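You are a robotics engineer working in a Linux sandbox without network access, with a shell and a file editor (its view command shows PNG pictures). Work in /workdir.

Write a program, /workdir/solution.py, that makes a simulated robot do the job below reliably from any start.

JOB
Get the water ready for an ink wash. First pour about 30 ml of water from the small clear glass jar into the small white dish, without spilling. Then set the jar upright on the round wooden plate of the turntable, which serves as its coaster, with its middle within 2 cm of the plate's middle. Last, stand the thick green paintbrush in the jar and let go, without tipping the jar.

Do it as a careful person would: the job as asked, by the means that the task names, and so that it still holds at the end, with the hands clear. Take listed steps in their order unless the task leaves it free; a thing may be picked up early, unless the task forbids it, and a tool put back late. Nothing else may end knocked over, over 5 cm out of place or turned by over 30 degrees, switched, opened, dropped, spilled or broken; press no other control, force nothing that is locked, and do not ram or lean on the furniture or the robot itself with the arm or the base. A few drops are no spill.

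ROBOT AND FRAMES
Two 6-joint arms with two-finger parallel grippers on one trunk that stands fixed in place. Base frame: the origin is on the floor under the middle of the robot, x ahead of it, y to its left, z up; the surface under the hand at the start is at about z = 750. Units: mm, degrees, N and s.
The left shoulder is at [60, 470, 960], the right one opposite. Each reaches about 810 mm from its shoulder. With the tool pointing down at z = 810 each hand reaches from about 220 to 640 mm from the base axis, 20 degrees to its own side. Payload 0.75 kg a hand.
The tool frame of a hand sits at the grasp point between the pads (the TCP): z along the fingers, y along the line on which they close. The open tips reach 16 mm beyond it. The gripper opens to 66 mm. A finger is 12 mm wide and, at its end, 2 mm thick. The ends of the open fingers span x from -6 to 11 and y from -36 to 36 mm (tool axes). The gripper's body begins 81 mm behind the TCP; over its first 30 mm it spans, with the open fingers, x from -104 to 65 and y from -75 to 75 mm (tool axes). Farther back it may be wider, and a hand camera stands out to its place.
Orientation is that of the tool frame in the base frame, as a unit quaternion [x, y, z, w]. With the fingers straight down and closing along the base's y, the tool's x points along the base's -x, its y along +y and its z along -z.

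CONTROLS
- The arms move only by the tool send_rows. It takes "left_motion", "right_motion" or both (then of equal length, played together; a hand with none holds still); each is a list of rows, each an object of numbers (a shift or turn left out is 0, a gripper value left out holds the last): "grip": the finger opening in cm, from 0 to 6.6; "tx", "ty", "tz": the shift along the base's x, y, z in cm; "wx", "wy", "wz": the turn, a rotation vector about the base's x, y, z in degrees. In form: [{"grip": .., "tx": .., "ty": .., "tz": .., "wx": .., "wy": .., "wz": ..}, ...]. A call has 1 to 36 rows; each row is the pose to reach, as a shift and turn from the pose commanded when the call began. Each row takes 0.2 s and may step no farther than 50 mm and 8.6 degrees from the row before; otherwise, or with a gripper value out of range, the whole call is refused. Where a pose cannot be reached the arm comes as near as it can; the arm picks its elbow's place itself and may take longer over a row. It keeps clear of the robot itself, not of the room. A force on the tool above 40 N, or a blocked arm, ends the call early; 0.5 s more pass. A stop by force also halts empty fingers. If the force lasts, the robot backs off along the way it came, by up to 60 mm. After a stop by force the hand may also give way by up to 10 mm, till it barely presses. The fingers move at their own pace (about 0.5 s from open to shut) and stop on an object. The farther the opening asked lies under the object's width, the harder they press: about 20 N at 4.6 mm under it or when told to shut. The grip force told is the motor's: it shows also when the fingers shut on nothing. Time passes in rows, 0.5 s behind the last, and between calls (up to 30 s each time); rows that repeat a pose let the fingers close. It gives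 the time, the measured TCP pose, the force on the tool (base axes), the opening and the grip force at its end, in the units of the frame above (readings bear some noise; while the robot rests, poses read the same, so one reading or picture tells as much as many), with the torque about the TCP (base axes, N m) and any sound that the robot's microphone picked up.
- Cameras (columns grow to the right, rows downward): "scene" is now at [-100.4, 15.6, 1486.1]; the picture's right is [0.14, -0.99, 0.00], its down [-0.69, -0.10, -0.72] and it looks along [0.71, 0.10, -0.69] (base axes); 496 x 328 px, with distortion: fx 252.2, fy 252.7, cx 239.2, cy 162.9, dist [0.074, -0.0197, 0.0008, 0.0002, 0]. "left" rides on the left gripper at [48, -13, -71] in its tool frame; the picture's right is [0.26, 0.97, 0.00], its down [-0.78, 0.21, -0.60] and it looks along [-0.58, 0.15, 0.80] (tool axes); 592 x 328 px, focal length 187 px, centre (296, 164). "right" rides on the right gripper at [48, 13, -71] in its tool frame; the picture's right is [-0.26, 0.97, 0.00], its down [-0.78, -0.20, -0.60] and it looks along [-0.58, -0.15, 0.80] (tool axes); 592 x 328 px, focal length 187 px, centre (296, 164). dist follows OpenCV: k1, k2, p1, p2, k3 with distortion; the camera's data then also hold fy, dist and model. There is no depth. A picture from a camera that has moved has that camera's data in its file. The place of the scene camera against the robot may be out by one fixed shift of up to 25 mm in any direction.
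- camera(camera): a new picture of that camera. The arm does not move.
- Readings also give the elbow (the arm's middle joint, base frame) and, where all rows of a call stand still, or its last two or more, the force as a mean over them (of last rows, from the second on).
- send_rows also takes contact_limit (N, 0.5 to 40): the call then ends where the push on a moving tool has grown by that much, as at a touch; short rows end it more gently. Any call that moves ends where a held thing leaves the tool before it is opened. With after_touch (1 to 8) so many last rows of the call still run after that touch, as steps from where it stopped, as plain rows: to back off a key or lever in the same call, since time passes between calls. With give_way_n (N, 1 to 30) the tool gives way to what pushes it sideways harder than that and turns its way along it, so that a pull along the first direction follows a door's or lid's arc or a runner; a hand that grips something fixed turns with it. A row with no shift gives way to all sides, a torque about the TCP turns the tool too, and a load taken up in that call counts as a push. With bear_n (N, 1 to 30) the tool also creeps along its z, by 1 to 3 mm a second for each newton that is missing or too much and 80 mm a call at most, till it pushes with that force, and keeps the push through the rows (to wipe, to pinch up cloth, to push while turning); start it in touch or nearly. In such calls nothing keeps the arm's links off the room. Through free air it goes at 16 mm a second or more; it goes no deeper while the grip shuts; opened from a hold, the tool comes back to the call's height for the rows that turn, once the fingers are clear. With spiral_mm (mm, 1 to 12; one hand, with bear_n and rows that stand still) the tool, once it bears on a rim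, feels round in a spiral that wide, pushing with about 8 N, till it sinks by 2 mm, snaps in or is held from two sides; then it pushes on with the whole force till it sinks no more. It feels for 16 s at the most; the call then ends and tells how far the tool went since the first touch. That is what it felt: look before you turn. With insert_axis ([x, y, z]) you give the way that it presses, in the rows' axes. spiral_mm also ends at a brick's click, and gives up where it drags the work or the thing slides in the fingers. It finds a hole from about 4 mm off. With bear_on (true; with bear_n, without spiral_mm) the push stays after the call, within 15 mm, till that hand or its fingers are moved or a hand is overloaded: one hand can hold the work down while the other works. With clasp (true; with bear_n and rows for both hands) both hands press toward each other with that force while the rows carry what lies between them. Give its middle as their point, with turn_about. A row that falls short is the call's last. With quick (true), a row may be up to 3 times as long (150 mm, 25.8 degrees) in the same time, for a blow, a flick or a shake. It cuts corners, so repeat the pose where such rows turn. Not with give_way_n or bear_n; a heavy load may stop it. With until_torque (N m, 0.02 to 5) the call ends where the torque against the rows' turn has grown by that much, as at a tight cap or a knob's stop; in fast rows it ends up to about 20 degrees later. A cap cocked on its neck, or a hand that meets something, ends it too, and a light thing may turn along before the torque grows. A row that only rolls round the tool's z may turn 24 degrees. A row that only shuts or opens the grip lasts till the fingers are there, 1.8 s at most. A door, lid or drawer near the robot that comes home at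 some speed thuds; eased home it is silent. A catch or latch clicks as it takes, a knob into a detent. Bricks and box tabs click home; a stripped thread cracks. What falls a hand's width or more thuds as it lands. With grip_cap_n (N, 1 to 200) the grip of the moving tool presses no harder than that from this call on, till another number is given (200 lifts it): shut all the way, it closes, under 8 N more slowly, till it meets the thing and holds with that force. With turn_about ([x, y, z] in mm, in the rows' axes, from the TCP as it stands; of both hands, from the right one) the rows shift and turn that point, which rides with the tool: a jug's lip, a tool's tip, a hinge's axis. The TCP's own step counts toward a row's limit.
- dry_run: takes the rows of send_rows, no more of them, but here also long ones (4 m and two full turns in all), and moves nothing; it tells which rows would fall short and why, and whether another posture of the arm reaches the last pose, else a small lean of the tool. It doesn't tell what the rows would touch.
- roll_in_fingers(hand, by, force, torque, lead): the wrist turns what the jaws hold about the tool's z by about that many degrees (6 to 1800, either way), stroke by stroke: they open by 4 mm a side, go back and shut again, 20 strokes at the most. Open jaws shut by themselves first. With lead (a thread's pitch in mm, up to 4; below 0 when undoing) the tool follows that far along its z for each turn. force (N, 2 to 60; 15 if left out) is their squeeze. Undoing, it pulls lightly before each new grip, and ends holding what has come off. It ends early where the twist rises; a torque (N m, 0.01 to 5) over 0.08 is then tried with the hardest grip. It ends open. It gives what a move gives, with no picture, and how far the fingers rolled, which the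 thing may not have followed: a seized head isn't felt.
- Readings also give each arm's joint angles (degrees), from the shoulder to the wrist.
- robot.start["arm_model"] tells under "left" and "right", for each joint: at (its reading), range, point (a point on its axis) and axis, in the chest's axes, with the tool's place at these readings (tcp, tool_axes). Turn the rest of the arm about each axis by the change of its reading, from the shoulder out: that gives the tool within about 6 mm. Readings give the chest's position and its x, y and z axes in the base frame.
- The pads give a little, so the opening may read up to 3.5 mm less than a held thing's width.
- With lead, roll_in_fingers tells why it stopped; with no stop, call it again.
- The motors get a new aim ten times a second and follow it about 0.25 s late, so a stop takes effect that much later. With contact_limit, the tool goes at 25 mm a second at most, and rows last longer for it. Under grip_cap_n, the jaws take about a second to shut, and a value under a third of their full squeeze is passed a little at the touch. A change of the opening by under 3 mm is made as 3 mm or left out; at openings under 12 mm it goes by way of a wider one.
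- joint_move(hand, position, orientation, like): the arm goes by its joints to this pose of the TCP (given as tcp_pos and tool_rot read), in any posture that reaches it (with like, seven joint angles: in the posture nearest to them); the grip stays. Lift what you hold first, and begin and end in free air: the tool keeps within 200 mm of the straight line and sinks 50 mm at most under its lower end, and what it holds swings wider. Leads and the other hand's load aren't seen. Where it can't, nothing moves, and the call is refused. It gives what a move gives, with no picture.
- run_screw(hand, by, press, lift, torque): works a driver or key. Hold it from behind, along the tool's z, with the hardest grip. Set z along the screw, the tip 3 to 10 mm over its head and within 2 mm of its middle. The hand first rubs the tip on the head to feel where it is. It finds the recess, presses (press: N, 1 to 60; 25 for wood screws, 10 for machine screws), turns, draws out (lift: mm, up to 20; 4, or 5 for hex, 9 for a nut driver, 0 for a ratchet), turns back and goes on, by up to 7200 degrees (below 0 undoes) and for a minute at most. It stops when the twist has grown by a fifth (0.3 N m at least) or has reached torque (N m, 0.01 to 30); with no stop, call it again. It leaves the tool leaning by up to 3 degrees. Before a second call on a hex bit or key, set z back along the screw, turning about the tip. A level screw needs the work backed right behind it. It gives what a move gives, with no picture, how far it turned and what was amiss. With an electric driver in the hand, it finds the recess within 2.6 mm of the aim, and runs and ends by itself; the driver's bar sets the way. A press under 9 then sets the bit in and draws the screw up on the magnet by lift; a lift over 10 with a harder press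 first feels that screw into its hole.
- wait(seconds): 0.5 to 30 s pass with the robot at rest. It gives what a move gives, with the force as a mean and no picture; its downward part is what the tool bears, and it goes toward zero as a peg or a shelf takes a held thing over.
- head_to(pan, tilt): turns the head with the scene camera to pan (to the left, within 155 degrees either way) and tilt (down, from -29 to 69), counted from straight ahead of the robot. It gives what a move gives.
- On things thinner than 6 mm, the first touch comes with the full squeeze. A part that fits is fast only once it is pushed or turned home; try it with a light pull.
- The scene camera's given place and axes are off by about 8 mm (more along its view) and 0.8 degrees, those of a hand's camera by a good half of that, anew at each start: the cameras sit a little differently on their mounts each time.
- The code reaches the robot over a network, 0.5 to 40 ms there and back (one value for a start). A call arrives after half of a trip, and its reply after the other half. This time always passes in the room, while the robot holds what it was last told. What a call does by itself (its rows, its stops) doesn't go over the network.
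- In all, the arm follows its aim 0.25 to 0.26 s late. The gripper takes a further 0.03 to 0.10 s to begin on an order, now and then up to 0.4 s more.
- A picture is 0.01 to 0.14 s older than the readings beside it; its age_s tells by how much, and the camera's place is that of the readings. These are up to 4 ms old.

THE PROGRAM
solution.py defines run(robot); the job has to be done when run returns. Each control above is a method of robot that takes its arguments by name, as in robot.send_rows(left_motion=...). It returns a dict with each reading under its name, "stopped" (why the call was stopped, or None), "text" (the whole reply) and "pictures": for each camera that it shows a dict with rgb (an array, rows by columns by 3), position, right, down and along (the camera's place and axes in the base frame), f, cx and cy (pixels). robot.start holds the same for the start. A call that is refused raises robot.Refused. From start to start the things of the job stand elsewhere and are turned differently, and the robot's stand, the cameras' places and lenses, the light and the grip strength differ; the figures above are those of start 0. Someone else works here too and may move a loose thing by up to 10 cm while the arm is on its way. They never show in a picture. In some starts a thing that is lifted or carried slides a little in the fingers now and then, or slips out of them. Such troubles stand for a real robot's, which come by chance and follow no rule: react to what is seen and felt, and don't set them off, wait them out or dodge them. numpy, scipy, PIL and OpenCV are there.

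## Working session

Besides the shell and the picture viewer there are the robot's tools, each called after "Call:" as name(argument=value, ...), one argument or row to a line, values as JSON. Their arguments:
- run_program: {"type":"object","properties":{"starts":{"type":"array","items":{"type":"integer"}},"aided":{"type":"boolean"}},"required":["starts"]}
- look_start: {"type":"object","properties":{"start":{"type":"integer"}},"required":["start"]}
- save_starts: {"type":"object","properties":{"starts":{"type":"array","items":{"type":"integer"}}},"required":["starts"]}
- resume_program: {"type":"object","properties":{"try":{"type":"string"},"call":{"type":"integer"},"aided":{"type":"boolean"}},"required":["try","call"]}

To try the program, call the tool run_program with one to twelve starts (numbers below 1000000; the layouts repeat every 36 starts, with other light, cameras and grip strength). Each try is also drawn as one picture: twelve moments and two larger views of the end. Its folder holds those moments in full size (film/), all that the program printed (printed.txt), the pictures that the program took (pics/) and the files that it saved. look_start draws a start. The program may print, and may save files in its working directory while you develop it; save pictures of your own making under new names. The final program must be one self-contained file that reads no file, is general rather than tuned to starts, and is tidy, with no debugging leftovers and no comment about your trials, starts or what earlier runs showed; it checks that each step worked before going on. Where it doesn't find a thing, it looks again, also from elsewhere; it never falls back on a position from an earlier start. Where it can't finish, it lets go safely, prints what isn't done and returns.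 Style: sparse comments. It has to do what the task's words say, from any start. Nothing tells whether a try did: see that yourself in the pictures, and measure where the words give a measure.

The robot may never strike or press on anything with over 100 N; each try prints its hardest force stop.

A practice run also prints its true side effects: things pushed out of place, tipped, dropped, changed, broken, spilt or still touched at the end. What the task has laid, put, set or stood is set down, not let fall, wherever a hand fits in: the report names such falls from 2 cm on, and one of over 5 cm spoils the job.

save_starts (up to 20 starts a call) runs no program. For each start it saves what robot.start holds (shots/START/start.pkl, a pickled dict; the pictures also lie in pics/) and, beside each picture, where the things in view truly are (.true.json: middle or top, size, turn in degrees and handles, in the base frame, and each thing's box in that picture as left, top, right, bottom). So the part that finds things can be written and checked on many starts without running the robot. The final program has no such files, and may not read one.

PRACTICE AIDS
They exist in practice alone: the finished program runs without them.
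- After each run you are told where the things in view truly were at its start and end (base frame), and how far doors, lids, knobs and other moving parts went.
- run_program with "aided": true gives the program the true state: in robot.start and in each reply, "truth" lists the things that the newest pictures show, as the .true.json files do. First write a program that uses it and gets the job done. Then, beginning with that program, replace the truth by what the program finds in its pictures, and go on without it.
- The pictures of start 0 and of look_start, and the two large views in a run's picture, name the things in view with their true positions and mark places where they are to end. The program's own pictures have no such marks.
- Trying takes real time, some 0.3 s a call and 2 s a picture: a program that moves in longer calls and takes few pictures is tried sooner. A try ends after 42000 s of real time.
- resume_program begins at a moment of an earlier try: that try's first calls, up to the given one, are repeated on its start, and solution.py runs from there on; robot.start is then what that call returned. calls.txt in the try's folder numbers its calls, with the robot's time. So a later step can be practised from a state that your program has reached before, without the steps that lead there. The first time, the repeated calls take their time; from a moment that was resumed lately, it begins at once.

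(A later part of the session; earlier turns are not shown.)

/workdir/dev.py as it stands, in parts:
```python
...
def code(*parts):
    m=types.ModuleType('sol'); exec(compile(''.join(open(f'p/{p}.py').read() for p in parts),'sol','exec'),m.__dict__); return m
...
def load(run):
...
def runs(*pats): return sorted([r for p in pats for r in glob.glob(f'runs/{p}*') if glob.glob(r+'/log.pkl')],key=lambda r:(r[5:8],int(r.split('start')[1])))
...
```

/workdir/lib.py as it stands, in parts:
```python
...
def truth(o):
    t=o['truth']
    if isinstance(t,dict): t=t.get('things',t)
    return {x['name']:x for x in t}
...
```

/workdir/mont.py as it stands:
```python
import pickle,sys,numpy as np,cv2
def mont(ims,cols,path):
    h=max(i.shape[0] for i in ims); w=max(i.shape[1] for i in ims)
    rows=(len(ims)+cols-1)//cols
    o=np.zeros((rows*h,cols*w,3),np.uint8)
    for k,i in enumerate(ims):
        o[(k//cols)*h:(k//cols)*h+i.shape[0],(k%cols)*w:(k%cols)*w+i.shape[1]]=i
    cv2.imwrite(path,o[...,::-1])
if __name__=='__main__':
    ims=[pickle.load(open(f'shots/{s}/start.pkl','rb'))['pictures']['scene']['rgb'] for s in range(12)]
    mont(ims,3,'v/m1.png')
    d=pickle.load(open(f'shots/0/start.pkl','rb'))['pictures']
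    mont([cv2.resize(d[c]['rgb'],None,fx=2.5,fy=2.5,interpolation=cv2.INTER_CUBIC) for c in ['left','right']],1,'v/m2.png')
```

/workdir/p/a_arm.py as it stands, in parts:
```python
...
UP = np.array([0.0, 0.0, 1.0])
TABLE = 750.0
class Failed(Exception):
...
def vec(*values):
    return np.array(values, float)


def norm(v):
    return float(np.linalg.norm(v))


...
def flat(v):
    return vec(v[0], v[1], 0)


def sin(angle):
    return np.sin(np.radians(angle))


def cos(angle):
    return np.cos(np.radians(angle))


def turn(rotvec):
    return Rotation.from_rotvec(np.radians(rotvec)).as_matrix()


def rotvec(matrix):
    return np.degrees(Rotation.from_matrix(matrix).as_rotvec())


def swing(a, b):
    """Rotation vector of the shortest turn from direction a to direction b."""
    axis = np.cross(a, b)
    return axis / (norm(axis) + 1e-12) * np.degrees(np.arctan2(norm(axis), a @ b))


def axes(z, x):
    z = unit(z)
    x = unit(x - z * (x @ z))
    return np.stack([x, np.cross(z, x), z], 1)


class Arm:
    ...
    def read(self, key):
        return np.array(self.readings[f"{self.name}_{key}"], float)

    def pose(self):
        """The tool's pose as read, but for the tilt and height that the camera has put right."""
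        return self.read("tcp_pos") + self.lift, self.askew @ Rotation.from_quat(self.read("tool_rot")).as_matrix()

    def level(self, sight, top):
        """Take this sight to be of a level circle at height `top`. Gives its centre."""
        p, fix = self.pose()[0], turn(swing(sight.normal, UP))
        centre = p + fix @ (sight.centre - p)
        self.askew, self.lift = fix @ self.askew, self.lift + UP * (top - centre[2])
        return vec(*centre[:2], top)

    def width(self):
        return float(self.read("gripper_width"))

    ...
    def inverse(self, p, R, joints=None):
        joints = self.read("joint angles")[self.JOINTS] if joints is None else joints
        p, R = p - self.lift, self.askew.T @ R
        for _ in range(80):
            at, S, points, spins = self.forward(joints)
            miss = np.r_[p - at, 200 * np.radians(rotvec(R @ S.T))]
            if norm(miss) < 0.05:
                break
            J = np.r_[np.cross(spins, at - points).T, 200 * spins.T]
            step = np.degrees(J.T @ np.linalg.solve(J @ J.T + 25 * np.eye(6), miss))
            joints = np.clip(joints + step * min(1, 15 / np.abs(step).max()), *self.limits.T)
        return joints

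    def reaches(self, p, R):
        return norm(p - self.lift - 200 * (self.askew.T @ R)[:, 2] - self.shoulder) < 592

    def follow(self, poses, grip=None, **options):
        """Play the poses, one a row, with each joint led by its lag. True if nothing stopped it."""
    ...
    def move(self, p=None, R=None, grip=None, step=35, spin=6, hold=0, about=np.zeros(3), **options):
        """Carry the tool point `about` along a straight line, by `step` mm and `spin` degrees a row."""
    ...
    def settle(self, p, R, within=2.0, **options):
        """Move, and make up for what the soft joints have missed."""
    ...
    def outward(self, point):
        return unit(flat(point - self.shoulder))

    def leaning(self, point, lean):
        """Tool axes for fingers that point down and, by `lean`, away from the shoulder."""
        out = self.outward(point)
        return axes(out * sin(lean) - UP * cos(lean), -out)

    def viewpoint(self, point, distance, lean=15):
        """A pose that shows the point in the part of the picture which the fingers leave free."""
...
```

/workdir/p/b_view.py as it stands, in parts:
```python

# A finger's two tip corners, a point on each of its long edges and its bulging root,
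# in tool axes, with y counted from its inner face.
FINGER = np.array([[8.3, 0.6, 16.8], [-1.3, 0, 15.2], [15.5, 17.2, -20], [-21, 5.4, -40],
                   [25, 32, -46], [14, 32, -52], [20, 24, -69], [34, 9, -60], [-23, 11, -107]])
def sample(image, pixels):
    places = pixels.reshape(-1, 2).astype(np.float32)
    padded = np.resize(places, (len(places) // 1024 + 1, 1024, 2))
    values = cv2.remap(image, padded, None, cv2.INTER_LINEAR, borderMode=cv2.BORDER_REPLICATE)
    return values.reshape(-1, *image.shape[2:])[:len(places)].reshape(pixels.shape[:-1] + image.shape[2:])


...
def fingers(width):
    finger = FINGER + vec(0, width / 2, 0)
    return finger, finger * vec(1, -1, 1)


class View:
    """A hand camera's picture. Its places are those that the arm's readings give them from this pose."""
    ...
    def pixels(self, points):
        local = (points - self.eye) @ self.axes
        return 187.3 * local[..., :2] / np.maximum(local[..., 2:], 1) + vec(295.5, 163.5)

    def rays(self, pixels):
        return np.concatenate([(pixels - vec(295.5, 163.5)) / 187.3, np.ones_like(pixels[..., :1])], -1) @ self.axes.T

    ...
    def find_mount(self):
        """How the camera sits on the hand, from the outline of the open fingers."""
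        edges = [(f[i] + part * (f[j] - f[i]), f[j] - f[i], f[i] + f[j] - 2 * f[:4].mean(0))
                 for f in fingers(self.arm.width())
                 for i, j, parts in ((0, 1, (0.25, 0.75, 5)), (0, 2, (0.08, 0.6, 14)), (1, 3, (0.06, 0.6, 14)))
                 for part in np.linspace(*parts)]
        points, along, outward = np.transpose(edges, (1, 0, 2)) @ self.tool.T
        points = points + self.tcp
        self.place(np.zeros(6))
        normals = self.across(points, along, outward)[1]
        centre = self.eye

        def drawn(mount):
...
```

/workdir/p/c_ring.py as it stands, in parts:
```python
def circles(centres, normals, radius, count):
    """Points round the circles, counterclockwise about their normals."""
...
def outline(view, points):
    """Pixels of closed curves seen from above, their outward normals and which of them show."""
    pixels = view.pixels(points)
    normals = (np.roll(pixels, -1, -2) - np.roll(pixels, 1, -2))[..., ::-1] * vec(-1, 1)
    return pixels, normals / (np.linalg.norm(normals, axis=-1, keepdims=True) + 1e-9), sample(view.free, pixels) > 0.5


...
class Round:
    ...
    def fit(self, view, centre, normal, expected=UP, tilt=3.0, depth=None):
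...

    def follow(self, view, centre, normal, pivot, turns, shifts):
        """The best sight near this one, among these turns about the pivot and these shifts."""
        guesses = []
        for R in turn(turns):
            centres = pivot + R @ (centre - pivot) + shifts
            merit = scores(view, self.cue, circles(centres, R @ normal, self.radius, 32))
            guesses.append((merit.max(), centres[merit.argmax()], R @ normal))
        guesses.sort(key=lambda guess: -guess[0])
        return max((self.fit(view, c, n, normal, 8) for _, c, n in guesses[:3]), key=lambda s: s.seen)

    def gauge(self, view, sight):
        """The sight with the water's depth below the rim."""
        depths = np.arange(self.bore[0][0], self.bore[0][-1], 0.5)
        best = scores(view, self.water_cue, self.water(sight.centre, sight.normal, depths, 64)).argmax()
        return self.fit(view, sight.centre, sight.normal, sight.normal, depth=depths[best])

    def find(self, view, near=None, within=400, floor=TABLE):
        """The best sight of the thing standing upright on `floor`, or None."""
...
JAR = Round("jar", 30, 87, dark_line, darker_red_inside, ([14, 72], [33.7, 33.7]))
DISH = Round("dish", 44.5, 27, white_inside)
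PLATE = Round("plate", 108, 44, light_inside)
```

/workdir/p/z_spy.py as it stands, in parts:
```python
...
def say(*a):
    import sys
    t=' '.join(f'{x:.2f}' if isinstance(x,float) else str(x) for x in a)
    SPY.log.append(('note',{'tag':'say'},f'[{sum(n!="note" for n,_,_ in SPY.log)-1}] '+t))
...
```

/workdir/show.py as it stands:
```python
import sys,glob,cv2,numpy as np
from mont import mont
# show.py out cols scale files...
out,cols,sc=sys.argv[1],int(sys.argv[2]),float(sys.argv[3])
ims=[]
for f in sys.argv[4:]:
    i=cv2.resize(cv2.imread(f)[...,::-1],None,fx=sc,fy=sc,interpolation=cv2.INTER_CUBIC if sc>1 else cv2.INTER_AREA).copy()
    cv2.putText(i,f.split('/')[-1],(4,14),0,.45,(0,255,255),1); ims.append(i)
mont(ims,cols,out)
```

View /workdir/v/a.png

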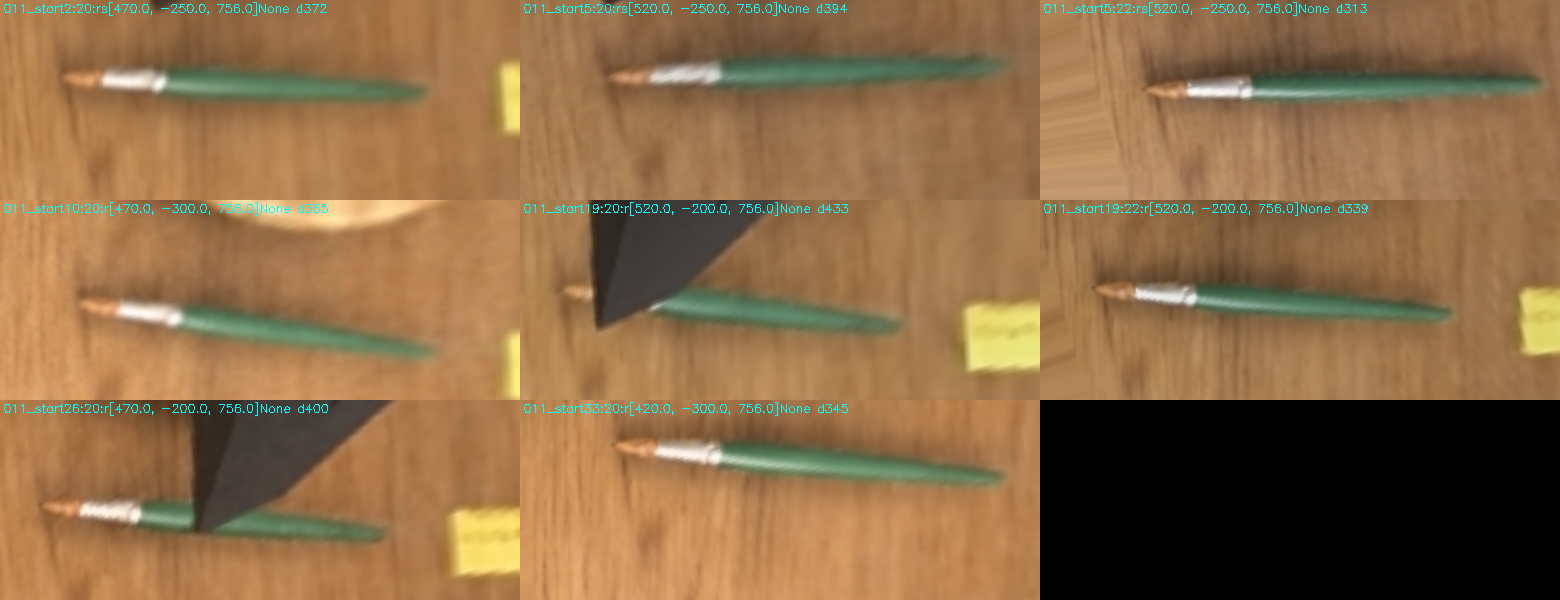

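```bash
cd /workdir && rm -f v/a.png && python3 show.py v/a.png 3 1 runs/009_start0/pics/0{30,33,35,38,40,44}_left.png runs/010_start0/pics/0{31,33,37}_left.png; cat runs/009_start0/printed.txt | cut -c1-150 | head -30; cat var.py | head -30
```

```text
52 l t 23.3 [554.3 227.6 872.5] err [-0.6 -0.5 -0.6] [ 0.   0.1 -0.1] F [-18.0, 1.6, 2.1] w 5.3 20.3 [  6.5  45.9  80.9  76.   72.1 -42.4]  
  true tilt 52 lip along/side/height [-1.2 -1.  44.2]
56.0 l t 27.1 [556.3 230.9 871. ] err [ 0.2 -0.   0.9] [-0.3 -0.2  0.2] F [-16.9, 0.6, 2.1] w 5.3 20.8 [  5.6  47.9  80.1  79.2  74.9 -43.4]  
  true tilt 56 lip along/side/height [-0.6 -0.1 41.6]
61.0 l t 31.6 [557.8 234.4 867.2] err [ 0.1 -0.3  0.5] [-0.   0.2  0.1] F [-17.8, 1.5, 4.9] w 5.3 20.1 [  4.7  50.8  78.6  82.1  78.6 -43.4]  
  true tilt 61 lip along/side/height [-1.2 -1.  34. ]
  true tilt 61 lip along/side/height [-0.8 -0.1 34. ]
46 l t 35.5 [552.3 224.8 878.1] err [-0.8  0.7 -3.4] [ 0.1  0.7 -0.4] F [20.5, -1.7, -11.6] w 5.3 20.0 [  7.9  42.8  81.7  71.   68.4 -39.9]  
  true tilt 46 lip along/side/height [ 0.9 -2.2 54.7]
 l t 39.2 [524.2 152.9 896. ] err [ 1.3 -0.1  1.2] [ 0.5  0.4 -1.7] F [1.0, 0.0, -13.1] w 5.3 19.9 [30.3 31.  80.5 15.6 46.8 -0.3]  
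def VARIANT(b,seq,look):
    seq([48,49,50,51,52],0,3); look()
    seq([58,64,65,65,65,58,50,46],0,3); look()
```

View /workdir/v/a.png

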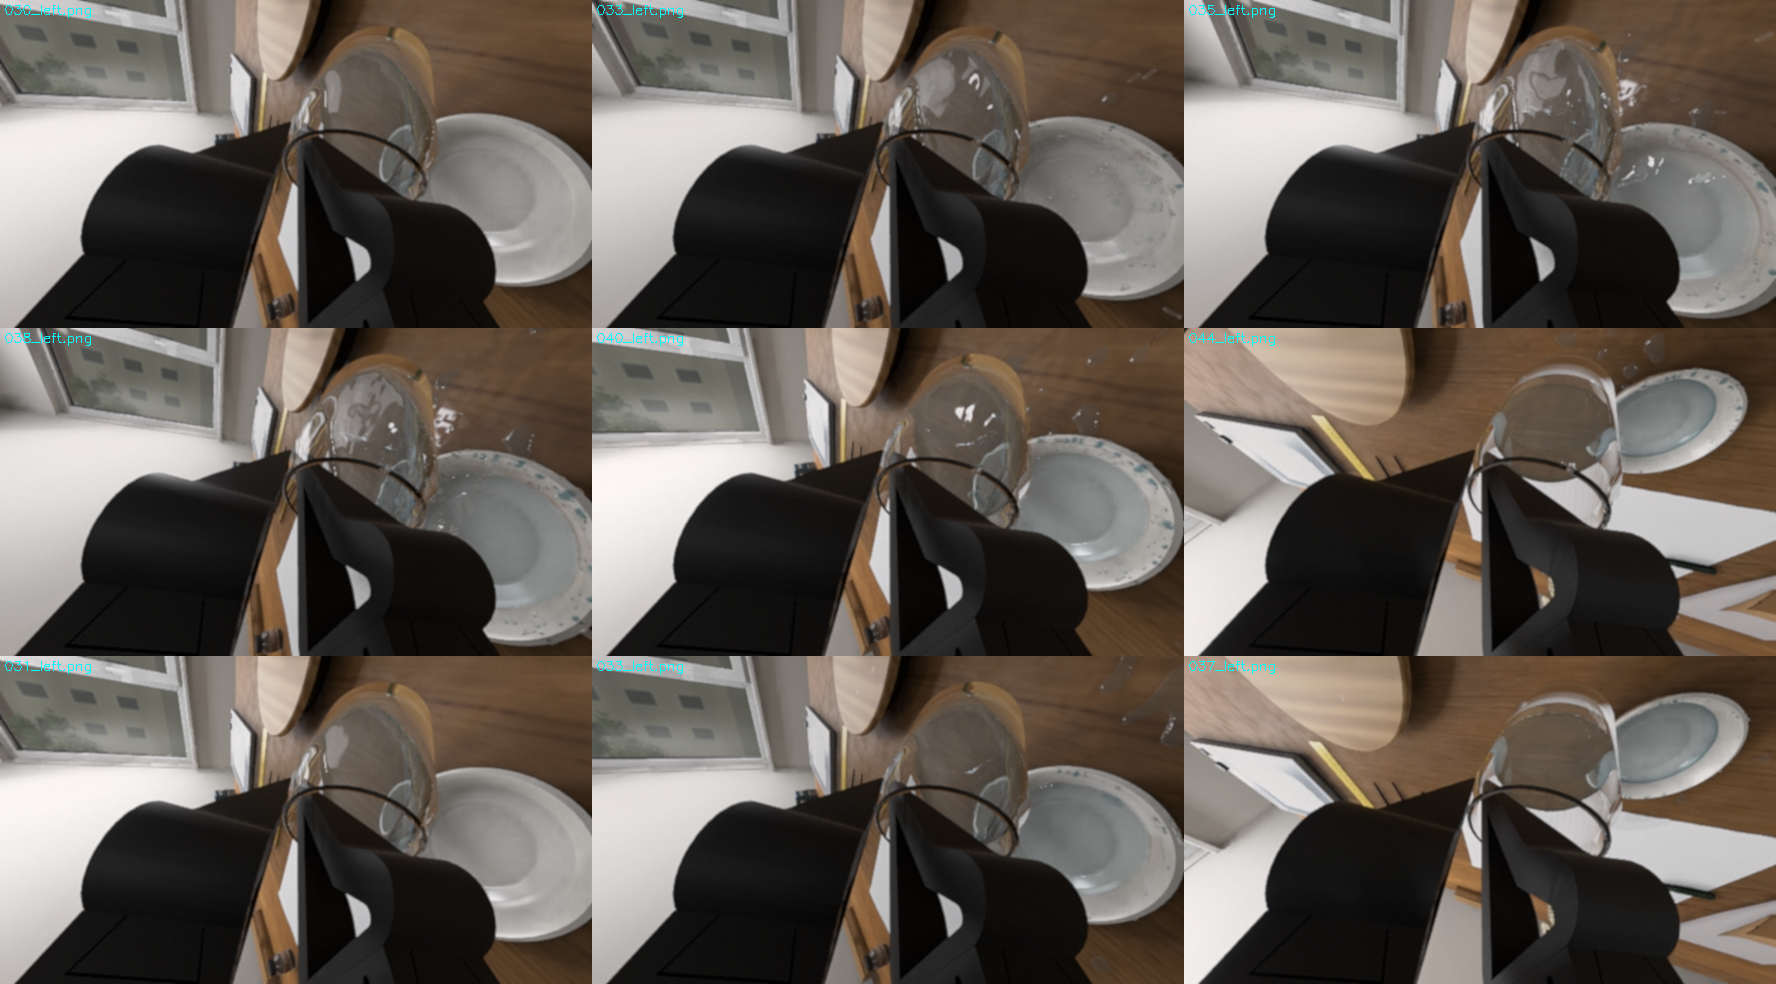

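```bash
cd /workdir && python3 - <<'E'
import re
a=open('p/a_arm.py').read()
a=a.replace('''        """The tool's pose as read, but for the tilt and height that the camera has put right."""
        return self.read("tcp_pos") + self.lift, self.askew @ Rotation.from_quat(self.read("tool_rot")).as_matrix()
''','''        """The tool's pose as read, but for the tilt and height that the camera has put right."""
        p = self.read("tcp_pos") + self.lift
        return p, self.skew(p) @ Rotation.from_quat(self.read("tool_rot")).as_matrix()

    def skew(self, p):
        """The error in tilt turns with the arm's plane."""
        plane = axes(UP, self.outward(p))
        return plane @ self.askew @ plane.T
''')
a=a.replace('''        centre = p + fix @ (sight.centre - p)
        self.askew, self.lift = fix @ self.askew, self.lift + UP * (top - centre[2])
''','''        centre, plane = p + fix @ (sight.centre - p), axes(UP, self.outward(p))
        self.askew, self.lift = plane.T @ fix @ plane @ self.askew, self.lift + UP * (top - centre[2])
''')
a=a.replace("p, R = p - self.lift, self.askew.T @ R","p, R = p - self.lift, self.skew(p).T @ R")
a=a.replace("200 * (self.askew.T @ R)[:, 2] - self.shoulder) < 592","200 * self.skew(p).T @ R[:, 2] - self.shoulder) < 568")
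open('p/a_arm.py','w').write(a)
b=open('p/b_view.py').read()
b=b.replace("[15.5, 17.2, -20]","[17.5, 21.7, -30]").replace("(0, 2, (0.08, 0.6, 14))","(0, 2, (0.063, 0.47, 14))")
b=b.replace('''    def rays(self''','''    def shows(self, points):
        """Which points are in the picture and not behind a finger."""
        pixels, local = self.pixels(points), (points - self.tcp) @ self.tool
        in_front = (local[..., 0] > 12) & (np.linalg.norm(local, axis=-1) < 70) & (np.abs(pixels - CENTRE) < CENTRE).all(-1)
        return in_front | (sample(self.free, pixels) > 0.5)

    def rays(self''')
b=b.replace("vec(295.5, 163.5)","CENTRE").replace("187.3","FOCUS").replace("\n# A finger's","\nFOCUS, CENTRE = 187.3, vec(295.5, 163.5)\n# A finger's")
open('p/b_view.py','w').write(b)
c=open('p/c_ring.py').read()
c=c.replace("+ 1e-9), sample(view.free, pixels) > 0.5","+ 1e-9), view.shows(points)")
c=c.replace("def follow(self, view, centre, normal, pivot, turns, shifts):","def follow(self, view, centre, normal, pivot, turns, shifts, tilt=8.0):")
c=c.replace("self.fit(view, c, n, normal, 8)","self.fit(view, c, n, normal, tilt)")
open('p/c_ring.py','w').write(c+('' if c.endswith('\n') else '\n'))
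E
cat > p/d_brush.py <<'E'

# The brush, measured from the tip of its bristles.
FERRULE_END, BRUSH_LENGTH = 53, 190
Brush = namedtuple("Brush", "tip along")


def green_spots(view, origin, u, v):
    """The green patches of the picture, laid on the plane through `origin`, as arrays of points."""
    red, green, blue = np.moveaxis(view.rgb + 8, 2, 0)
    greenness = np.minimum(green / red - 1.12, green / blue - 1.05) * view.free
    plane = origin + u[:, None] + v
    count, labels = cv2.connectedComponents(np.uint8(sample(greenness, view.pixels(plane)) > 0))
    return [plane[labels == label] for label in range(1, count) if np.sum(labels == label) > 40]


def lying_brush(view, near, within):
    """The brush that lies on the level plane through `near`, or None."""
    steps = np.arange(-within, within, 1.0)[:, None]
    for spot in green_spots(view, near, steps * vec(1, 0, 0), steps * vec(0, 1, 0)):
        middle = spot.mean(0)
        along, across = np.linalg.svd(spot - middle, full_matrices=False)[2][:2]
        first, last = np.percentile((spot - middle) @ along, (0.3, 99.7))
        if not (105 < last - first < 165 and 2 < np.std(spot @ across) < 7):
            continue
        ends = [(middle + first * along, along), (middle + last * along, -along)]
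        beyond = np.arange(6, 26)[:, None]
        silver = [np.mean(sample(view.blue, view.pixels(end - beyond * way))) for end, way in ends]
        end, along = ends[np.argmax(silver)]
        if abs(silver[0] - silver[1]) > 0.15 and view.shows(end - beyond * along).mean() > 0.5:
            return Brush(end - FERRULE_END * along, along)


def hanging_brush(view, expected, out):
    """The brush near where it is expected, taken to lie in the upright plane along `out`, or None."""
    steps = np.arange(-70, 71.0)[:, None]
    spots = green_spots(view, expected.tip + 105 * expected.along, steps * np.cross(expected.along, np.cross(out, UP)),
                        np.arange(-110, 111.0)[:, None] * expected.along)
    for spot in sorted(spots, key=lambda spot: np.min(spot @ expected.along)):
        middle = spot.mean(0)
        along, across = np.linalg.svd(spot - middle, full_matrices=False)[2][:2]
        along = along * np.sign(along @ expected.along)
        first, last = np.percentile((spot - middle) @ along, (0.5, 99.5))
        if last - first > 30 and np.std(spot @ across) < 7 and along @ expected.along > cos(35):
            return Brush(middle + (first - FERRULE_END) * along, along)
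E
cat > p/e_job.py <<'E'

PLATE_TOP = TABLE + PLATE.height
# Points on the jar's outside, from the middle of its rim, with z along its axis.
JAR_SKIN = np.concatenate([circles(-depth * UP, UP, 31 if depth < 12 else 35, 24) for depth in np.linspace(0, 87, 30)])
ML_PER_MM, MOUTH = 3.57, 28.3
WANTED, ENOUGH = 30, 23
PINCH_LEAN, PINCH_FLARE, PINCH_DEPTH = 25, 15, 16
BRUSH_GRIP, BRUSH_SLANT = 125, 12
POUR = dict(ahead=-15, gap=4, peak=9, shape=(0.4, 0.9, 1, 1, 1, 0.4))


class Lost(Exception):
    """A thing is no longer where it was seen or held."""


def lattice(*ranges):
    """All sums of multiples of these vectors, each given with its greatest multiple."""
    counts = np.meshgrid(*(np.arange(-most, most + 1) for _, most in ranges))
    return sum(count.reshape(-1, 1) * step for count, (step, _) in zip(counts, ranges))


def cube(step, most):
    return lattice(*((step * axis, most) for axis in np.eye(3)))


class Job:
    def __init__(self, robot):
        readings = dict(robot.start)
        self.left, self.right = Arm(robot, "left", readings), Arm(robot, "right", readings)
        self.places = {}
        # The middle of the jar's rim and its axis, in the tool axes of the hand that holds it.
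        self.held = None
        # How far the water stands below the rim, each time it was gauged.
        self.depths = []

    # Looking

    def park(self, arm):
        p, spot = arm.pose()[0], vec(300, 400 * arm.side, 1060)
        if p[2] < 960:
            arm.move(vec(*p[:2], 970))
        arm.move(spot, arm.leaning(spot, 15), 66)

    def ground(self, point):
        on_plate = PLATE in self.places and norm(flat(point - self.places[PLATE])) < PLATE.radius
        return PLATE_TOP if on_plate else TABLE

    def see(self, view, kind, near=None, within=400):
        floors = (TABLE, PLATE_TOP) if kind is JAR else (TABLE,)
        sights = filter(None, (kind.find(view, near, within, floor) for floor in floors))
        sight = max(sights, key=lambda s: s.seen, default=None)
        say('see', kind.name, view.arm.name, sight and (sight.centre, swing(UP, sight.normal)[:2], round(sight.seen, 2)))
        return sight

    def note(self, arm, kind, sight):
        self.places[kind] = arm.level(sight, (self.ground(sight.centre) if kind is JAR else TABLE) + kind.height)
        return self.places[kind]

    def search(self, arm, kind, distance=200):
        """Look where the thing was, then all over the work area, and confirm it from close by."""
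        sweep = [vec(x, y * arm.side, 800) for x, y in
                 ((430, 230), (530, 90), (370, 60), (470, -80), (570, 280), (330, 330), (640, 120), (470, 420))]
        for spot in ([self.places[kind]] if kind in self.places else []) + sweep:
            arm.move(*arm.viewpoint(spot, 300), 66)
            view = View(arm)
            for other in {JAR, DISH, PLATE} - {kind} - set(self.places):
                glimpse = self.see(view, other)
                if glimpse:
                    self.places[other] = glimpse.centre
            sight = self.see(view, kind)
            if sight:
                arm.move(*arm.viewpoint(sight.centre, distance))
                sight = self.see(View(arm), kind, sight.centre, 130)
            if sight and sight.seen > 0.7:
                return self.note(arm, kind, sight)
        raise Failed(f"the {kind.name} is not to be seen")

    # Moving with a thing in the hand

    def go(self, arm, p, R, **options):
        for _ in range(2):
            if arm.settle(p, R, **options):
                return
            if arm.width() < 2:
                break
        raise Lost

    def touch_down(self, arm, p, R, give):
        """Lower the tool to p and on, till the soft arm stays `give` mm behind its command."""
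        self.go(arm, p + 6 * UP, R, within=2.5, step=6, spin=2)
        behind = 0
        while behind < give:
            aim = arm.pose()[0] - 4 * UP
            if aim[2] < p[2] - 25:
                raise Lost
            if not arm.move(aim, step=2):
                break
            behind = max(0, behind + arm.pose()[0][2] - aim[2] - 0.5)
        say('down', arm.pose()[0] - p, behind)

    # The jar

    def pinch_pose(self, arm, rim):
        """The jar is wider than the hand, so its wall is pinched, along the slope from neck to shoulder."""
        out = arm.outward(rim)
        flare = turn(-arm.side * PINCH_FLARE * out)
        for lean in range(PINCH_LEAN, 56, 3):
            R = flare @ arm.leaning(rim, lean)
            tips = rim - 30 * arm.side * np.cross(UP, out) + PINCH_DEPTH * flare @ (out * sin(lean) / cos(lean) / 2 - UP)
            p = tips - R @ vec(3.5, 0, 16)
            if arm.reaches(p, R) and arm.reaches(p - 100 * R[:, 2], R):
                return p, R
        raise Failed("the jar is out of reach")

    def approach_jar(self, arm):
        """Bring the fingers to just above the jar, and gauge the water on the way."""
        rim, depths = self.places[JAR], []
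        for back in (100, 70, 45):
            for _ in range(4):
                p, R = self.pinch_pose(arm, rim)
                arm.move(p - back * R[:, 2], R, 28, step=20)
                view = View(arm)
                sight = self.see(view, JAR, rim, 120)
                if not sight:
                    raise Lost
                water = JAR.gauge(view, sight)
                say('water', water.depth, water.wet, swing(sight.normal, water.normal))
                if water.wet > 0.4:
                    sight = water
                    depths.append(water.depth)
                before, rim = rim, self.note(arm, JAR, sight)
                if norm(rim - before) < back / 4:
                    break
        if depths and arm is self.left:
            self.depths.append(np.median(depths))

    def take_jar(self, arm):
        rim = self.places[JAR]
        for _ in range(3):
            p, R = self.pinch_pose(arm, rim)
            arm.move(p, R, step=8)
            sight = JAR.follow(View(arm), rim, UP, rim, np.zeros((1, 3)), cube(1.2, 10))
            if sight.seen < 0.45:
                raise Lost
            rim = sight.centre
            miss = self.pinch_pose(arm, rim)[0] - arm.pose()[0]
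            say('in', sight.seen, miss, swing(UP, sight.normal), arm.lift[2], rotvec(arm.askew))
            if abs(miss @ R[:, 1]) < 4 and norm(miss) < 5 and abs(miss[2]) < 2:
                break
        p, R = arm.pose()
        self.held = (rim - p) @ R, UP @ R
        arm.move(grip=0, hold=4)
        self.watch_jar(arm)
        self.go(arm, arm.pose()[0] + 14 * UP, None, within=5, step=4)
        self.watch_jar(arm)

    def watch_jar(self, arm):
        """Measure anew how the jar sits in the fingers."""
        view = View(arm)
        p, R = arm.pose()
        rim, axis = p + R @ self.held[0], R @ self.held[1]
        inward = R[:, 1]
        out = np.cross(inward, axis)
        kept = JAR.fit(view, rim, axis, axis)
        moved = JAR.follow(view, rim, axis, p, lattice((3 * inward, 5), (3 * out, 4)),
                           lattice((1.5 * axis, 8), (2 * out, 3), (1.5 * inward, 2)))
        sight = moved if moved.seen > kept.seen + 0.06 else kept
        held = (sight.centre - p) @ R, sight.normal @ R
        say('held', kept.seen, moved.seen, held[0], 'axis', held[1] * 57.3, 'tilt', norm(swing(UP, sight.normal)), 'w', arm.width(),
            'true', [SPY.truth.get('water jar', {}).get(k) for k in ('centre', 'tilt')])
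        if sight.seen < 0.3 or arm.width() < 2:
            raise Lost
        self.held = held
        return view

    def jar_pose(self, arm, point, out, tilt=0.0, lip=False):
        """Tool pose that has the middle of the rim, or the lip, at this point; and the jar's skin then."""
        rim, axis = self.held
        jar = turn(-arm.side * tilt * out) @ axes(UP, out)
        R = jar @ axes(axis, np.cross(vec(0, 1, 0), axis)).T
        centre = point - lip * JAR.radius * arm.side * jar[:, 1]
        return centre - R @ rim, R, centre + JAR_SKIN @ jar.T

    def rise_needed(self, skin, margin):
        """How far the jar has to go up to clear table, dish and plate."""
        ground = np.full(len(skin), TABLE)
        for kind in (DISH, PLATE):
            over = np.linalg.norm((skin - self.places[kind])[:, :2], axis=1) < kind.radius + margin
            ground[over] = np.maximum(ground[over], TABLE + kind.height + 1)
        return np.max(ground - skin[:, 2])

    def carry(self, arm, goal):
        """Take the jar upright to above the goal, no higher than the things on the way ask."""
        p, R = arm.pose()
        start = p + R @ self.held[0]
        height = 12 + max(TABLE + DISH.height + JAR.height,
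                          *(self.rise_needed(flat(spot) + JAR_SKIN, 20) for spot in np.linspace(start, goal, 30)))
        if height > start[2] + 3:
            self.go(arm, *self.jar_pose(arm, flat(start) + height * UP, arm.outward(start))[:2], within=6, step=10, spin=3)
        self.go(arm, *self.jar_pose(arm, flat(goal) + height * UP, arm.outward(goal))[:2], within=8, step=14, spin=3)
        return self.watch_jar(arm)

    def put_jar(self, arm, goal):
        self.carry(arm, goal)
        rim = flat(goal) + (self.ground(goal) + JAR.height) * UP
        self.touch_down(arm, *self.jar_pose(arm, rim, arm.outward(goal))[:2], 8)
        p, R = arm.pose()
        self.places[JAR] = p + R @ self.held[0]
        say('put', [SPY.truth.get('water jar', {}).get(k) for k in ('centre', 'tilt')])
        self.release(arm)

    def release(self, arm):
        self.held = None
        arm.move(grip=28, hold=2)
        p, R = arm.pose()
        arm.move(p - 70 * R[:, 2], step=10)

    def free_spot(self, room):
        """A place on the table beside the plate, `room` mm from the dish, for either hand to reach."""
        spots = [self.places[PLATE] + radius * vec(cos(angle), sin(angle), 0)
                 for radius, first in ((168, 127), (240, 114), (320, 108)) for angle in range(first, 60, -6)]
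        return max(spots, key=lambda spot: min(room, norm(flat(spot - self.places[DISH]))))

    # Pouring

    def poured(self):
        return ML_PER_MM * (self.depths[-1] - self.depths[0]) if self.depths else 0

    def pour_pose(self, tilt, ahead, gap, margin=1):
        """The jar's lip is `ahead` of the dish's middle, and the jar `gap` above what it would touch."""
        out = self.left.outward(self.places[DISH])
        p, R, skin = self.jar_pose(self.left, self.places[DISH] + ahead * np.cross(UP, out), out, tilt, True)
        return p + UP * (self.rise_needed(skin, margin) + gap), R

    def watch_dish(self):
        arm, dish = self.left, self.places[DISH]
        sight = DISH.follow(self.watch_jar(arm), dish, UP, dish, np.zeros((1, 3)), cube(2, 10), 0.02)
        say('dish', sight.seen, sight.centre - dish, swing(UP, sight.normal))
        if sight.seen < 0.3:
            raise Lost
        self.note(arm, DISH, sight)
        p, R = arm.pose()
        T = SPY.truth
        if T:
            rim, axis = p + R @ self.held[0], R @ self.held[1]
            say('  tilt', norm(swing(UP, axis)), T['water jar']['tilt'], 'jar-dish error',
                rim - 43 * axis - self.places[DISH] + 12.5 * UP - (vec(*T['water jar']['centre']) - T['mixing dish']['centre']))

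    def tilting(self, last):
        return [self.pour_pose(tilt, np.interp(tilt, (0, 40), (-75, POUR['ahead'])), 16, 15) for tilt in np.arange(0, last, 2.5)]

    def tip(self, amount):
        arm, dish = self.left, self.places[DISH]
        brim = np.degrees(np.arctan2(self.depths[-1], MOUTH))
        ahead, gap = POUR['ahead'], POUR['gap']
        self.carry(arm, dish - 105 * np.cross(UP, arm.outward(dish)))
        arm.follow(self.tilting(brim - 12))
        self.watch_dish()
        self.go(arm, *self.pour_pose(brim - 8, ahead, gap + 5), within=4, step=5, spin=1.5)
        self.watch_dish()
        self.go(arm, *self.pour_pose(brim - 5, ahead, gap), step=4, spin=1)
        self.watch_dish()
        tilts = [brim + POUR['peak'] * part for part in POUR['shape']] + [brim - 4, brim - 10]
        say('POUR', POUR, 'brim', brim, 'depth', self.depths[-1])
        if POUR['peak']:
            arm.follow([self.pour_pose(tilt, ahead, gap) for tilt in [brim - 1.5] + tilts])
        self.watch_dish()
        arm.follow(self.tilting(brim - 12)[::-1])

    def pour(self):
        arm = self.left
        self.search(arm, PLATE, 300)
        for _ in range(1):
            self.search(arm, DISH)
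            self.search(arm, JAR)
            self.approach_jar(arm)
            self.take_jar(arm)
            self.tip(WANTED - self.poured())
            self.put_jar(arm, self.free_spot(110))
            self.approach_jar(arm)
            print('poured', self.poured(), self.depths)
        self.park(arm)

    # The jar on the plate

    def jar_offset(self, arm):
        """How far the jar stands from the plate's middle, as one picture shows them both."""
        for distance in (300, 260, 340):
            arm.move(*arm.viewpoint(self.places[PLATE] + 30 * UP, distance), 66)
            view = View(arm)
            plate, jar = self.see(view, PLATE, self.places[PLATE], 120), self.see(view, JAR, self.places[PLATE], 120)
            if plate and jar:
                offset = flat(turn(swing(plate.normal, UP)) @ (jar.centre - plate.centre))
                self.places[JAR] = self.note(arm, PLATE, plate) + offset + JAR.height * UP
                T = SPY.truth
                say('offset', offset, T and vec(*T['water jar']['centre']) - T['turntable plate']['centre'])
                return offset
        raise Lost

    def place_jar(self):
        arm = self.right
        self.search(arm, PLATE, 300)
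        self.search(arm, JAR)
        goal = self.places[PLATE]
        for _ in range(3):
            self.approach_jar(arm)
            if self.ground(self.places[JAR]) == PLATE_TOP and _:
                goal = self.places[JAR] - offset
            self.take_jar(arm)
            self.put_jar(arm, goal)
            offset = self.jar_offset(arm)
            if norm(offset) < 12:
                return
        raise Failed("the jar is off the plate's middle")

    # The brush

    def see_brush(self, near, within):
        view = View(self.right)
        brush = lying_brush(view, flat(near) + (self.ground(near) + 7) * UP, within)
        say('brush', brush and (brush.tip + 95 * brush.along, brush.along * 57.3), SPY.truth.get('ink brush', {}).get('centre'))
        return brush

    def take_brush(self):
        arm, plate = self.right, self.places[PLATE]
        for x, y in ((0, -150), (-100, -150), (80, -180), (0, -270), (-130, 0), (0, 150)):
            spot = vec(plate[0] + x, plate[1] + y, TABLE)
            arm.move(*arm.viewpoint(spot, 300), 66)
            brush = self.see_brush(spot, 280)
            if brush:
                break
        else:
            raise Failed("the brush is not to be seen")
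        for height in (130, 70):
            for _ in range(3):
                before, R = brush.tip + BRUSH_GRIP * brush.along, axes(-UP, -brush.along)
                arm.move(before + height * UP - 0.55 * height * brush.along, R, 66)
                brush = self.see_brush(before, 200)
                if not brush:
                    raise Lost
                if norm(brush.tip + BRUSH_GRIP * brush.along - before) < 20:
                    break
        grip, R = brush.tip + BRUSH_GRIP * brush.along, axes(-UP, -brush.along)
        p = flat(grip) + self.ground(grip) * UP - R @ vec(3.5, 0, 16.5)
        arm.settle(p + 30 * UP, R, grip=36, step=15)
        View(arm)
        self.touch_down(arm, p, R, 2.5)
        View(arm)
        arm.move(grip=0, hold=4)
        View(arm)
        say('width', arm.width())
        if arm.width() < 5:
            raise Lost
        self.go(arm, arm.pose()[0] + 30 * UP, None, within=8, step=8)
        View(arm)

    def brush_pose(self, tip, out):
        """Tool pose that holds the brush nearly upright, its top leaning outward, with its tip there."""
        R = axes(out * cos(BRUSH_SLANT) - UP * sin(BRUSH_SLANT), -UP)
        return tip - R @ vec(3.5 + BRUSH_GRIP, 0, 10), R

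    def place_brush(self):
        arm, eye = self.right, self.left
        jar = self.places[JAR]
        out = arm.outward(jar)
        along = UP * cos(BRUSH_SLANT) + out * sin(BRUSH_SLANT)
        self.take_brush()
        p = arm.pose()[0]
        beside = vec(*p[:2], jar[2] + 25)
        self.go(arm, *self.brush_pose(beside, arm.outward(p)), within=10, step=14, spin=4)
        self.go(arm, *self.brush_pose(jar + 25 * along, out), within=4, step=14, spin=4)
        eye.move(*eye.viewpoint(jar + 30 * UP, 240, 45), 66)
        for _ in range(4):
            view = View(eye)
            sight = self.see(view, JAR, jar, 120)
            brush = hanging_brush(view, Brush(sight.centre + 25 * along, along), out)
            miss = sight.centre + 25 * brush.along - brush.tip
            T = SPY.truth
            say('hang', miss, swing(along, brush.along), T.get('ink brush'), T.get('water jar', {}).get('centre'))
            if norm(miss) < 5:
                break
            self.go(arm, arm.pose()[0] + miss, None, step=8)
        self.go(arm, arm.pose()[0] - (25 + 78) * brush.along, None, within=5, step=8)
        View(eye)
        say('low', SPY.truth.get('ink brush'))
        arm.move(grip=40, hold=3)
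        View(eye)
        p, R = arm.pose()
        arm.move(p - 70 * R[:, 2], step=10)
        View(eye)
        say('end', SPY.truth.get('ink brush'))
        self.park(arm)
        self.park(eye)
E
cat > p/x_run.py <<'E'

def run(robot):
    POUR['peak']=0
    j=Job(robot)
    j.park(j.right)
    j.pour(); j.place_jar(); j.place_brush()
E
cat > mk.sh <<'E'
#!/bin/sh
cd /workdir; cat p/a_arm.py p/b_view.py p/c_ring.py p/d_brush.py p/e_job.py p/${1:-x_run}.py p/z_spy.py > solution.py; python3 -m py_compile solution.py
E
chmod +x mk.sh; ./mk.sh; mv p/d_jar.py p/old_d_jar.py
cat > t15.py <<'E'
from dev import *
import time
S=code('a_arm','b_view','c_ring','d_brush')
for run in runs('011','014'):
  for r in load(run):
    b=r.T.get('ink brush')
    if not b or r.cam!='right': continue
    r.bias=None
    v=view(S,r); c=np.array(b['centre'],float)
    t=time.time(); B=S.lying_brush(v,c,280)
    print(r.name[:22],v.shows(c+np.array([[-60,0,0],[0,0,0],[90,0,0.]])),B and (B.tip+95*B.along-c,B.along*57),round(time.time()-t,2))
E
python3 t15.py | head -40
```

```text
011_start2:20:rscan [ True  True  True] (array([-4. ,  7.5,  0. ]), array([56.9, -2.7,  0. ])) 0.04
011_start2:22:rscan [False  True  True] None 0.02
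011_start2:24:brush [ True  True  True] (array([-2.2,  1.8,  0. ]), array([57. , -2.1,  0. ])) 0.02
011_start2:26:pre [False  True  True] None 0.01
011_start2:28:plate [False False  True] None 0.01
011_start2:30:jar [False False False] None 0.01
011_start5:20:rscan [ True  True  True] (array([13. , 14.4,  0. ]), array([57. ,  1.5,  0. ])) 0.02
011_start5:22:rscan [ True  True  True] (array([19.,  7.,  0.]), array([57. ,  0.6,  0. ])) 0.02
011_start5:24:brush [ True  True  True] (array([6. , 2.2, 0. ]), array([57. ,  0.8,  0. ])) 0.02
011_start5:26:pre [False  True  True] None 0.02
011_start5:28:plate [False False  True] None 0.01
011_start5:30:jar [False False False] None 0.01
011_start10:20:rscan [ True  True  True] (array([  3.7, -14.3,   0. ]), array([56.4, -8.2,  0. ])) 0.02
011_start10:22:rscan [False  True  True] (array([ 40.4, -12.2,   0. ]), array([-56.5,   7.5,  -0. ])) 0.01
011_start10:24:brush [False  True  True] (array([-1.1, -4.4,  0. ]), array([56.5, -7.8,  0. ])) 0.02
011_start10:26:pre [False  True  True] None 0.02
011_start10:28:plate [False  True  True] None 0.01
011_start10:30:jar [False False False] None 0.01
011_start19:20:rscan [False  True  True] (array([ 9.3, -7.9,  0. ]), array([-56.7,   5.6,  -0. ])) 0.02
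011_start19:22:rscan [ True  True  True] (array([-9.4, -1. ,  0. ]), array([56.8, -4.2,  0. ])) 0.01
011_start19:24:brush [ True  True  True] (array([-5.3, -1.4,  0. ]), array([56.9, -4. ,  0. ])) 0.01
011_start19:26:pre [False  True  True] None 0.01
011_start19:28:plate [False False  True] None 0.01
011_start19:30:jar [False False False] None 0.01
011_start26:20:rscan [ True False  True] None 0.02
011_start26:22:rscan [ True  True  True] (array([-7.1, -8.3,  0. ]), array([56.9, -3.6,  0. ])) 0.01
011_start26:24:brush [ True  True  True] (array([-5. , -5.7,  0. ]), array([56.9, -3.2,  0. ])) 0.01
011_start26:26:pre [False  True  True] None 0.01
011_start26:28:plate [False False  True] None 0.01
011_start26:30:jar [False False False] None 0.02
011_start33:20:rscan [ True  True  True] (array([14.3, 19.6,  0. ]), array([56.7, -5.4,  0. ])) 0.02
011_start33:22:rscan [False False  True] None 0.02
011_start33:24:brush [ True  True  True] (array([ 3.8, 13.3,  0. ]), array([56.7, -5.9,  0. ])) 0.01
011_start33:26:pre [False  True  True] None 0.01
011_start33:28:plate [False False  True] None 0.01
011_start33:30:jar [False False False] None 0.01
014_start2:87:search [False  True  True] (array([50.3,  1.1,  0. ]), array([-57. ,   1.9,  -0. ])) 0.03
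014_start2:90:see<sear [False  True  True] None 0.02
014_start2:93:jar_offs [False False  True] None 0.02
014_start2:98:search<t [False False  True] None 0.02
```

```bash
cd /workdir && python3 - <<'E'
b=open('p/d_brush.py').read()
old=b[b.index("        ends = [(middle + first"):b.index("def hanging_brush")]
new='''        for end, tail, way in ((first, last, 1), (last, first, -1)):
            ferrule = middle + (end - way * np.arange(5, 22)[:, None]) * along
            left, silver, right = (sample(view.blue, view.pixels(ferrule + side * across)).mean() for side in (-13, 0, 13))
            if silver > max(left, right) + 0.25 and view.shows(np.r_[ferrule, [middle + (tail + 4 * way) * along]]).all():
                return Brush(middle + (end - way * FERRULE_END) * along, way * along)


'''
open('p/d_brush.py','w').write(b.replace(old,new))
e=open('p/e_job.py').read()
e=e.replace("for height in (130, 70):","for height in (140, 85):").replace("0.55 * height * brush.along, R, 66)","(30 + 0.3 * height) * brush.along, R, 44)")
open('p/e_job.py','w').write(e)
E
python3 t15.py | grep -v 'False.*None'; ./mk.sh
```

```text
011_start2:20:rscan [ True  True  True] (array([-4. ,  7.5,  0. ]), array([56.9, -2.7,  0. ])) 0.03
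011_start2:24:brush [ True  True  True] None 0.02
011_start5:20:rscan [ True  True  True] (array([13. , 14.4,  0. ]), array([57. ,  1.5,  0. ])) 0.01
011_start5:22:rscan [ True  True  True] (array([19.,  7.,  0.]), array([57. ,  0.6,  0. ])) 0.01
011_start5:24:brush [ True  True  True] (array([6. , 2.2, 0. ]), array([57. ,  0.8,  0. ])) 0.01
011_start10:20:rscan [ True  True  True] (array([  3.7, -14.3,   0. ]), array([56.4, -8.2,  0. ])) 0.01
011_start19:22:rscan [ True  True  True] (array([-9.4, -1. ,  0. ]), array([56.8, -4.2,  0. ])) 0.01
011_start19:24:brush [ True  True  True] (array([-5.3, -1.4,  0. ]), array([56.9, -4. ,  0. ])) 0.01
011_start26:22:rscan [ True  True  True] None 0.01
011_start26:24:brush [ True  True  True] (array([-5. , -5.7,  0. ]), array([56.9, -3.2,  0. ])) 0.01
011_start33:20:rscan [ True  True  True] (array([14.3, 19.6,  0. ]), array([56.7, -5.4,  0. ])) 0.01
011_start33:24:brush [ True  True  True] (array([ 3.8, 13.3,  0. ]), array([56.7, -5.9,  0. ])) 0.01
```

Call:
run_program(
  starts=[5],
  aided=true,
)

```text
start 5: the program ran to its end; ended at 135 s after 111 calls; force stops 0; side effects: none; picture: runs/015_start5/film.png
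truly, at the start (base frame, mm): water jar middle [629.0, 137.0, 794.0], turned 9.0 degrees; mixing dish middle [528.0, 305.0, 765.0], turned 106.0 degrees; turntable top [520.0, -100.0, 795.0], turned -90.0 degrees; ink brush middle [520.0, -250.0, 756.0], turned -90.0 degrees; turntable plate middle [520.0, -100.0, 788.0], turned to -0.0 degrees (shut 0.0, open 360.0)
truly, at the end (base frame, mm): water jar middle [520.0, -99.0, 839.0], turned -25.0 degrees; mixing dish middle [528.0, 305.0, 765.0], turned 106.0 degrees; turntable top [520.0, -100.0, 795.0], turned -99.0 degrees; ink brush middle [520.0, -250.0, 756.0], turned -90.0 degrees; turntable plate middle [520.0, -100.0, 788.0], turned to -8.7 degrees (shut 0.0, open 360.0); ruler middle [810.0, -255.0, 751.0], turned 2.0 degrees; ink brush middle [825.0, -184.0, 754.0], turned -95.0 degrees; dip pen middle [815.0, -127.0, 754.0], turned 95.0 degrees; graphite pencil middle [816.0, -73.0, 754.0], turned -2.0 degrees; leaf drawing middle [810.0, -500.0, 774.0], its own corners [[736.0, -395.0, 774.0], [736.0, -605.0, 774.0], [884.0, -605.0, 774.0], [884.0, -395.0, 774.0]], 100% lying open; copy sheet middle [807.0, -504.0, 775.0], its own corners [[722.0, -385.0, 780.0], [722.0, -624.0, 774.0], [892.0, -624.0, 774.0], [892.0, -384.0, 774.0]], 100% lying open; light box middle [810.0, -520.0, 763.0], turned -90.0 degrees
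truly, parts that move: turntable plate turns from 0 (shut) to 360 (open) degrees: -0 at the start, -10 to -0 on the way, -8.7 at the end
poured -13.090581112216901 [np.float64(41.15572265181031), np.float64(37.488893208612296)]
Traceback (most recent call last):
  File "solution.py", line 916, in run
    try: _run(s)
         ~~~~^^^
  File "solution.py", line 870, in run
    j.pour(); j.place_jar(); j.place_brush()
                             ~~~~~~~~~~~~~^^
  File "solution.py", line 838, in place_brush
    self.take_brush()
    ~~~~~~~~~~~~~~~^^
  File "solution.py", line 824, in take_brush
    raise Lost
<run_path>.Lost
```

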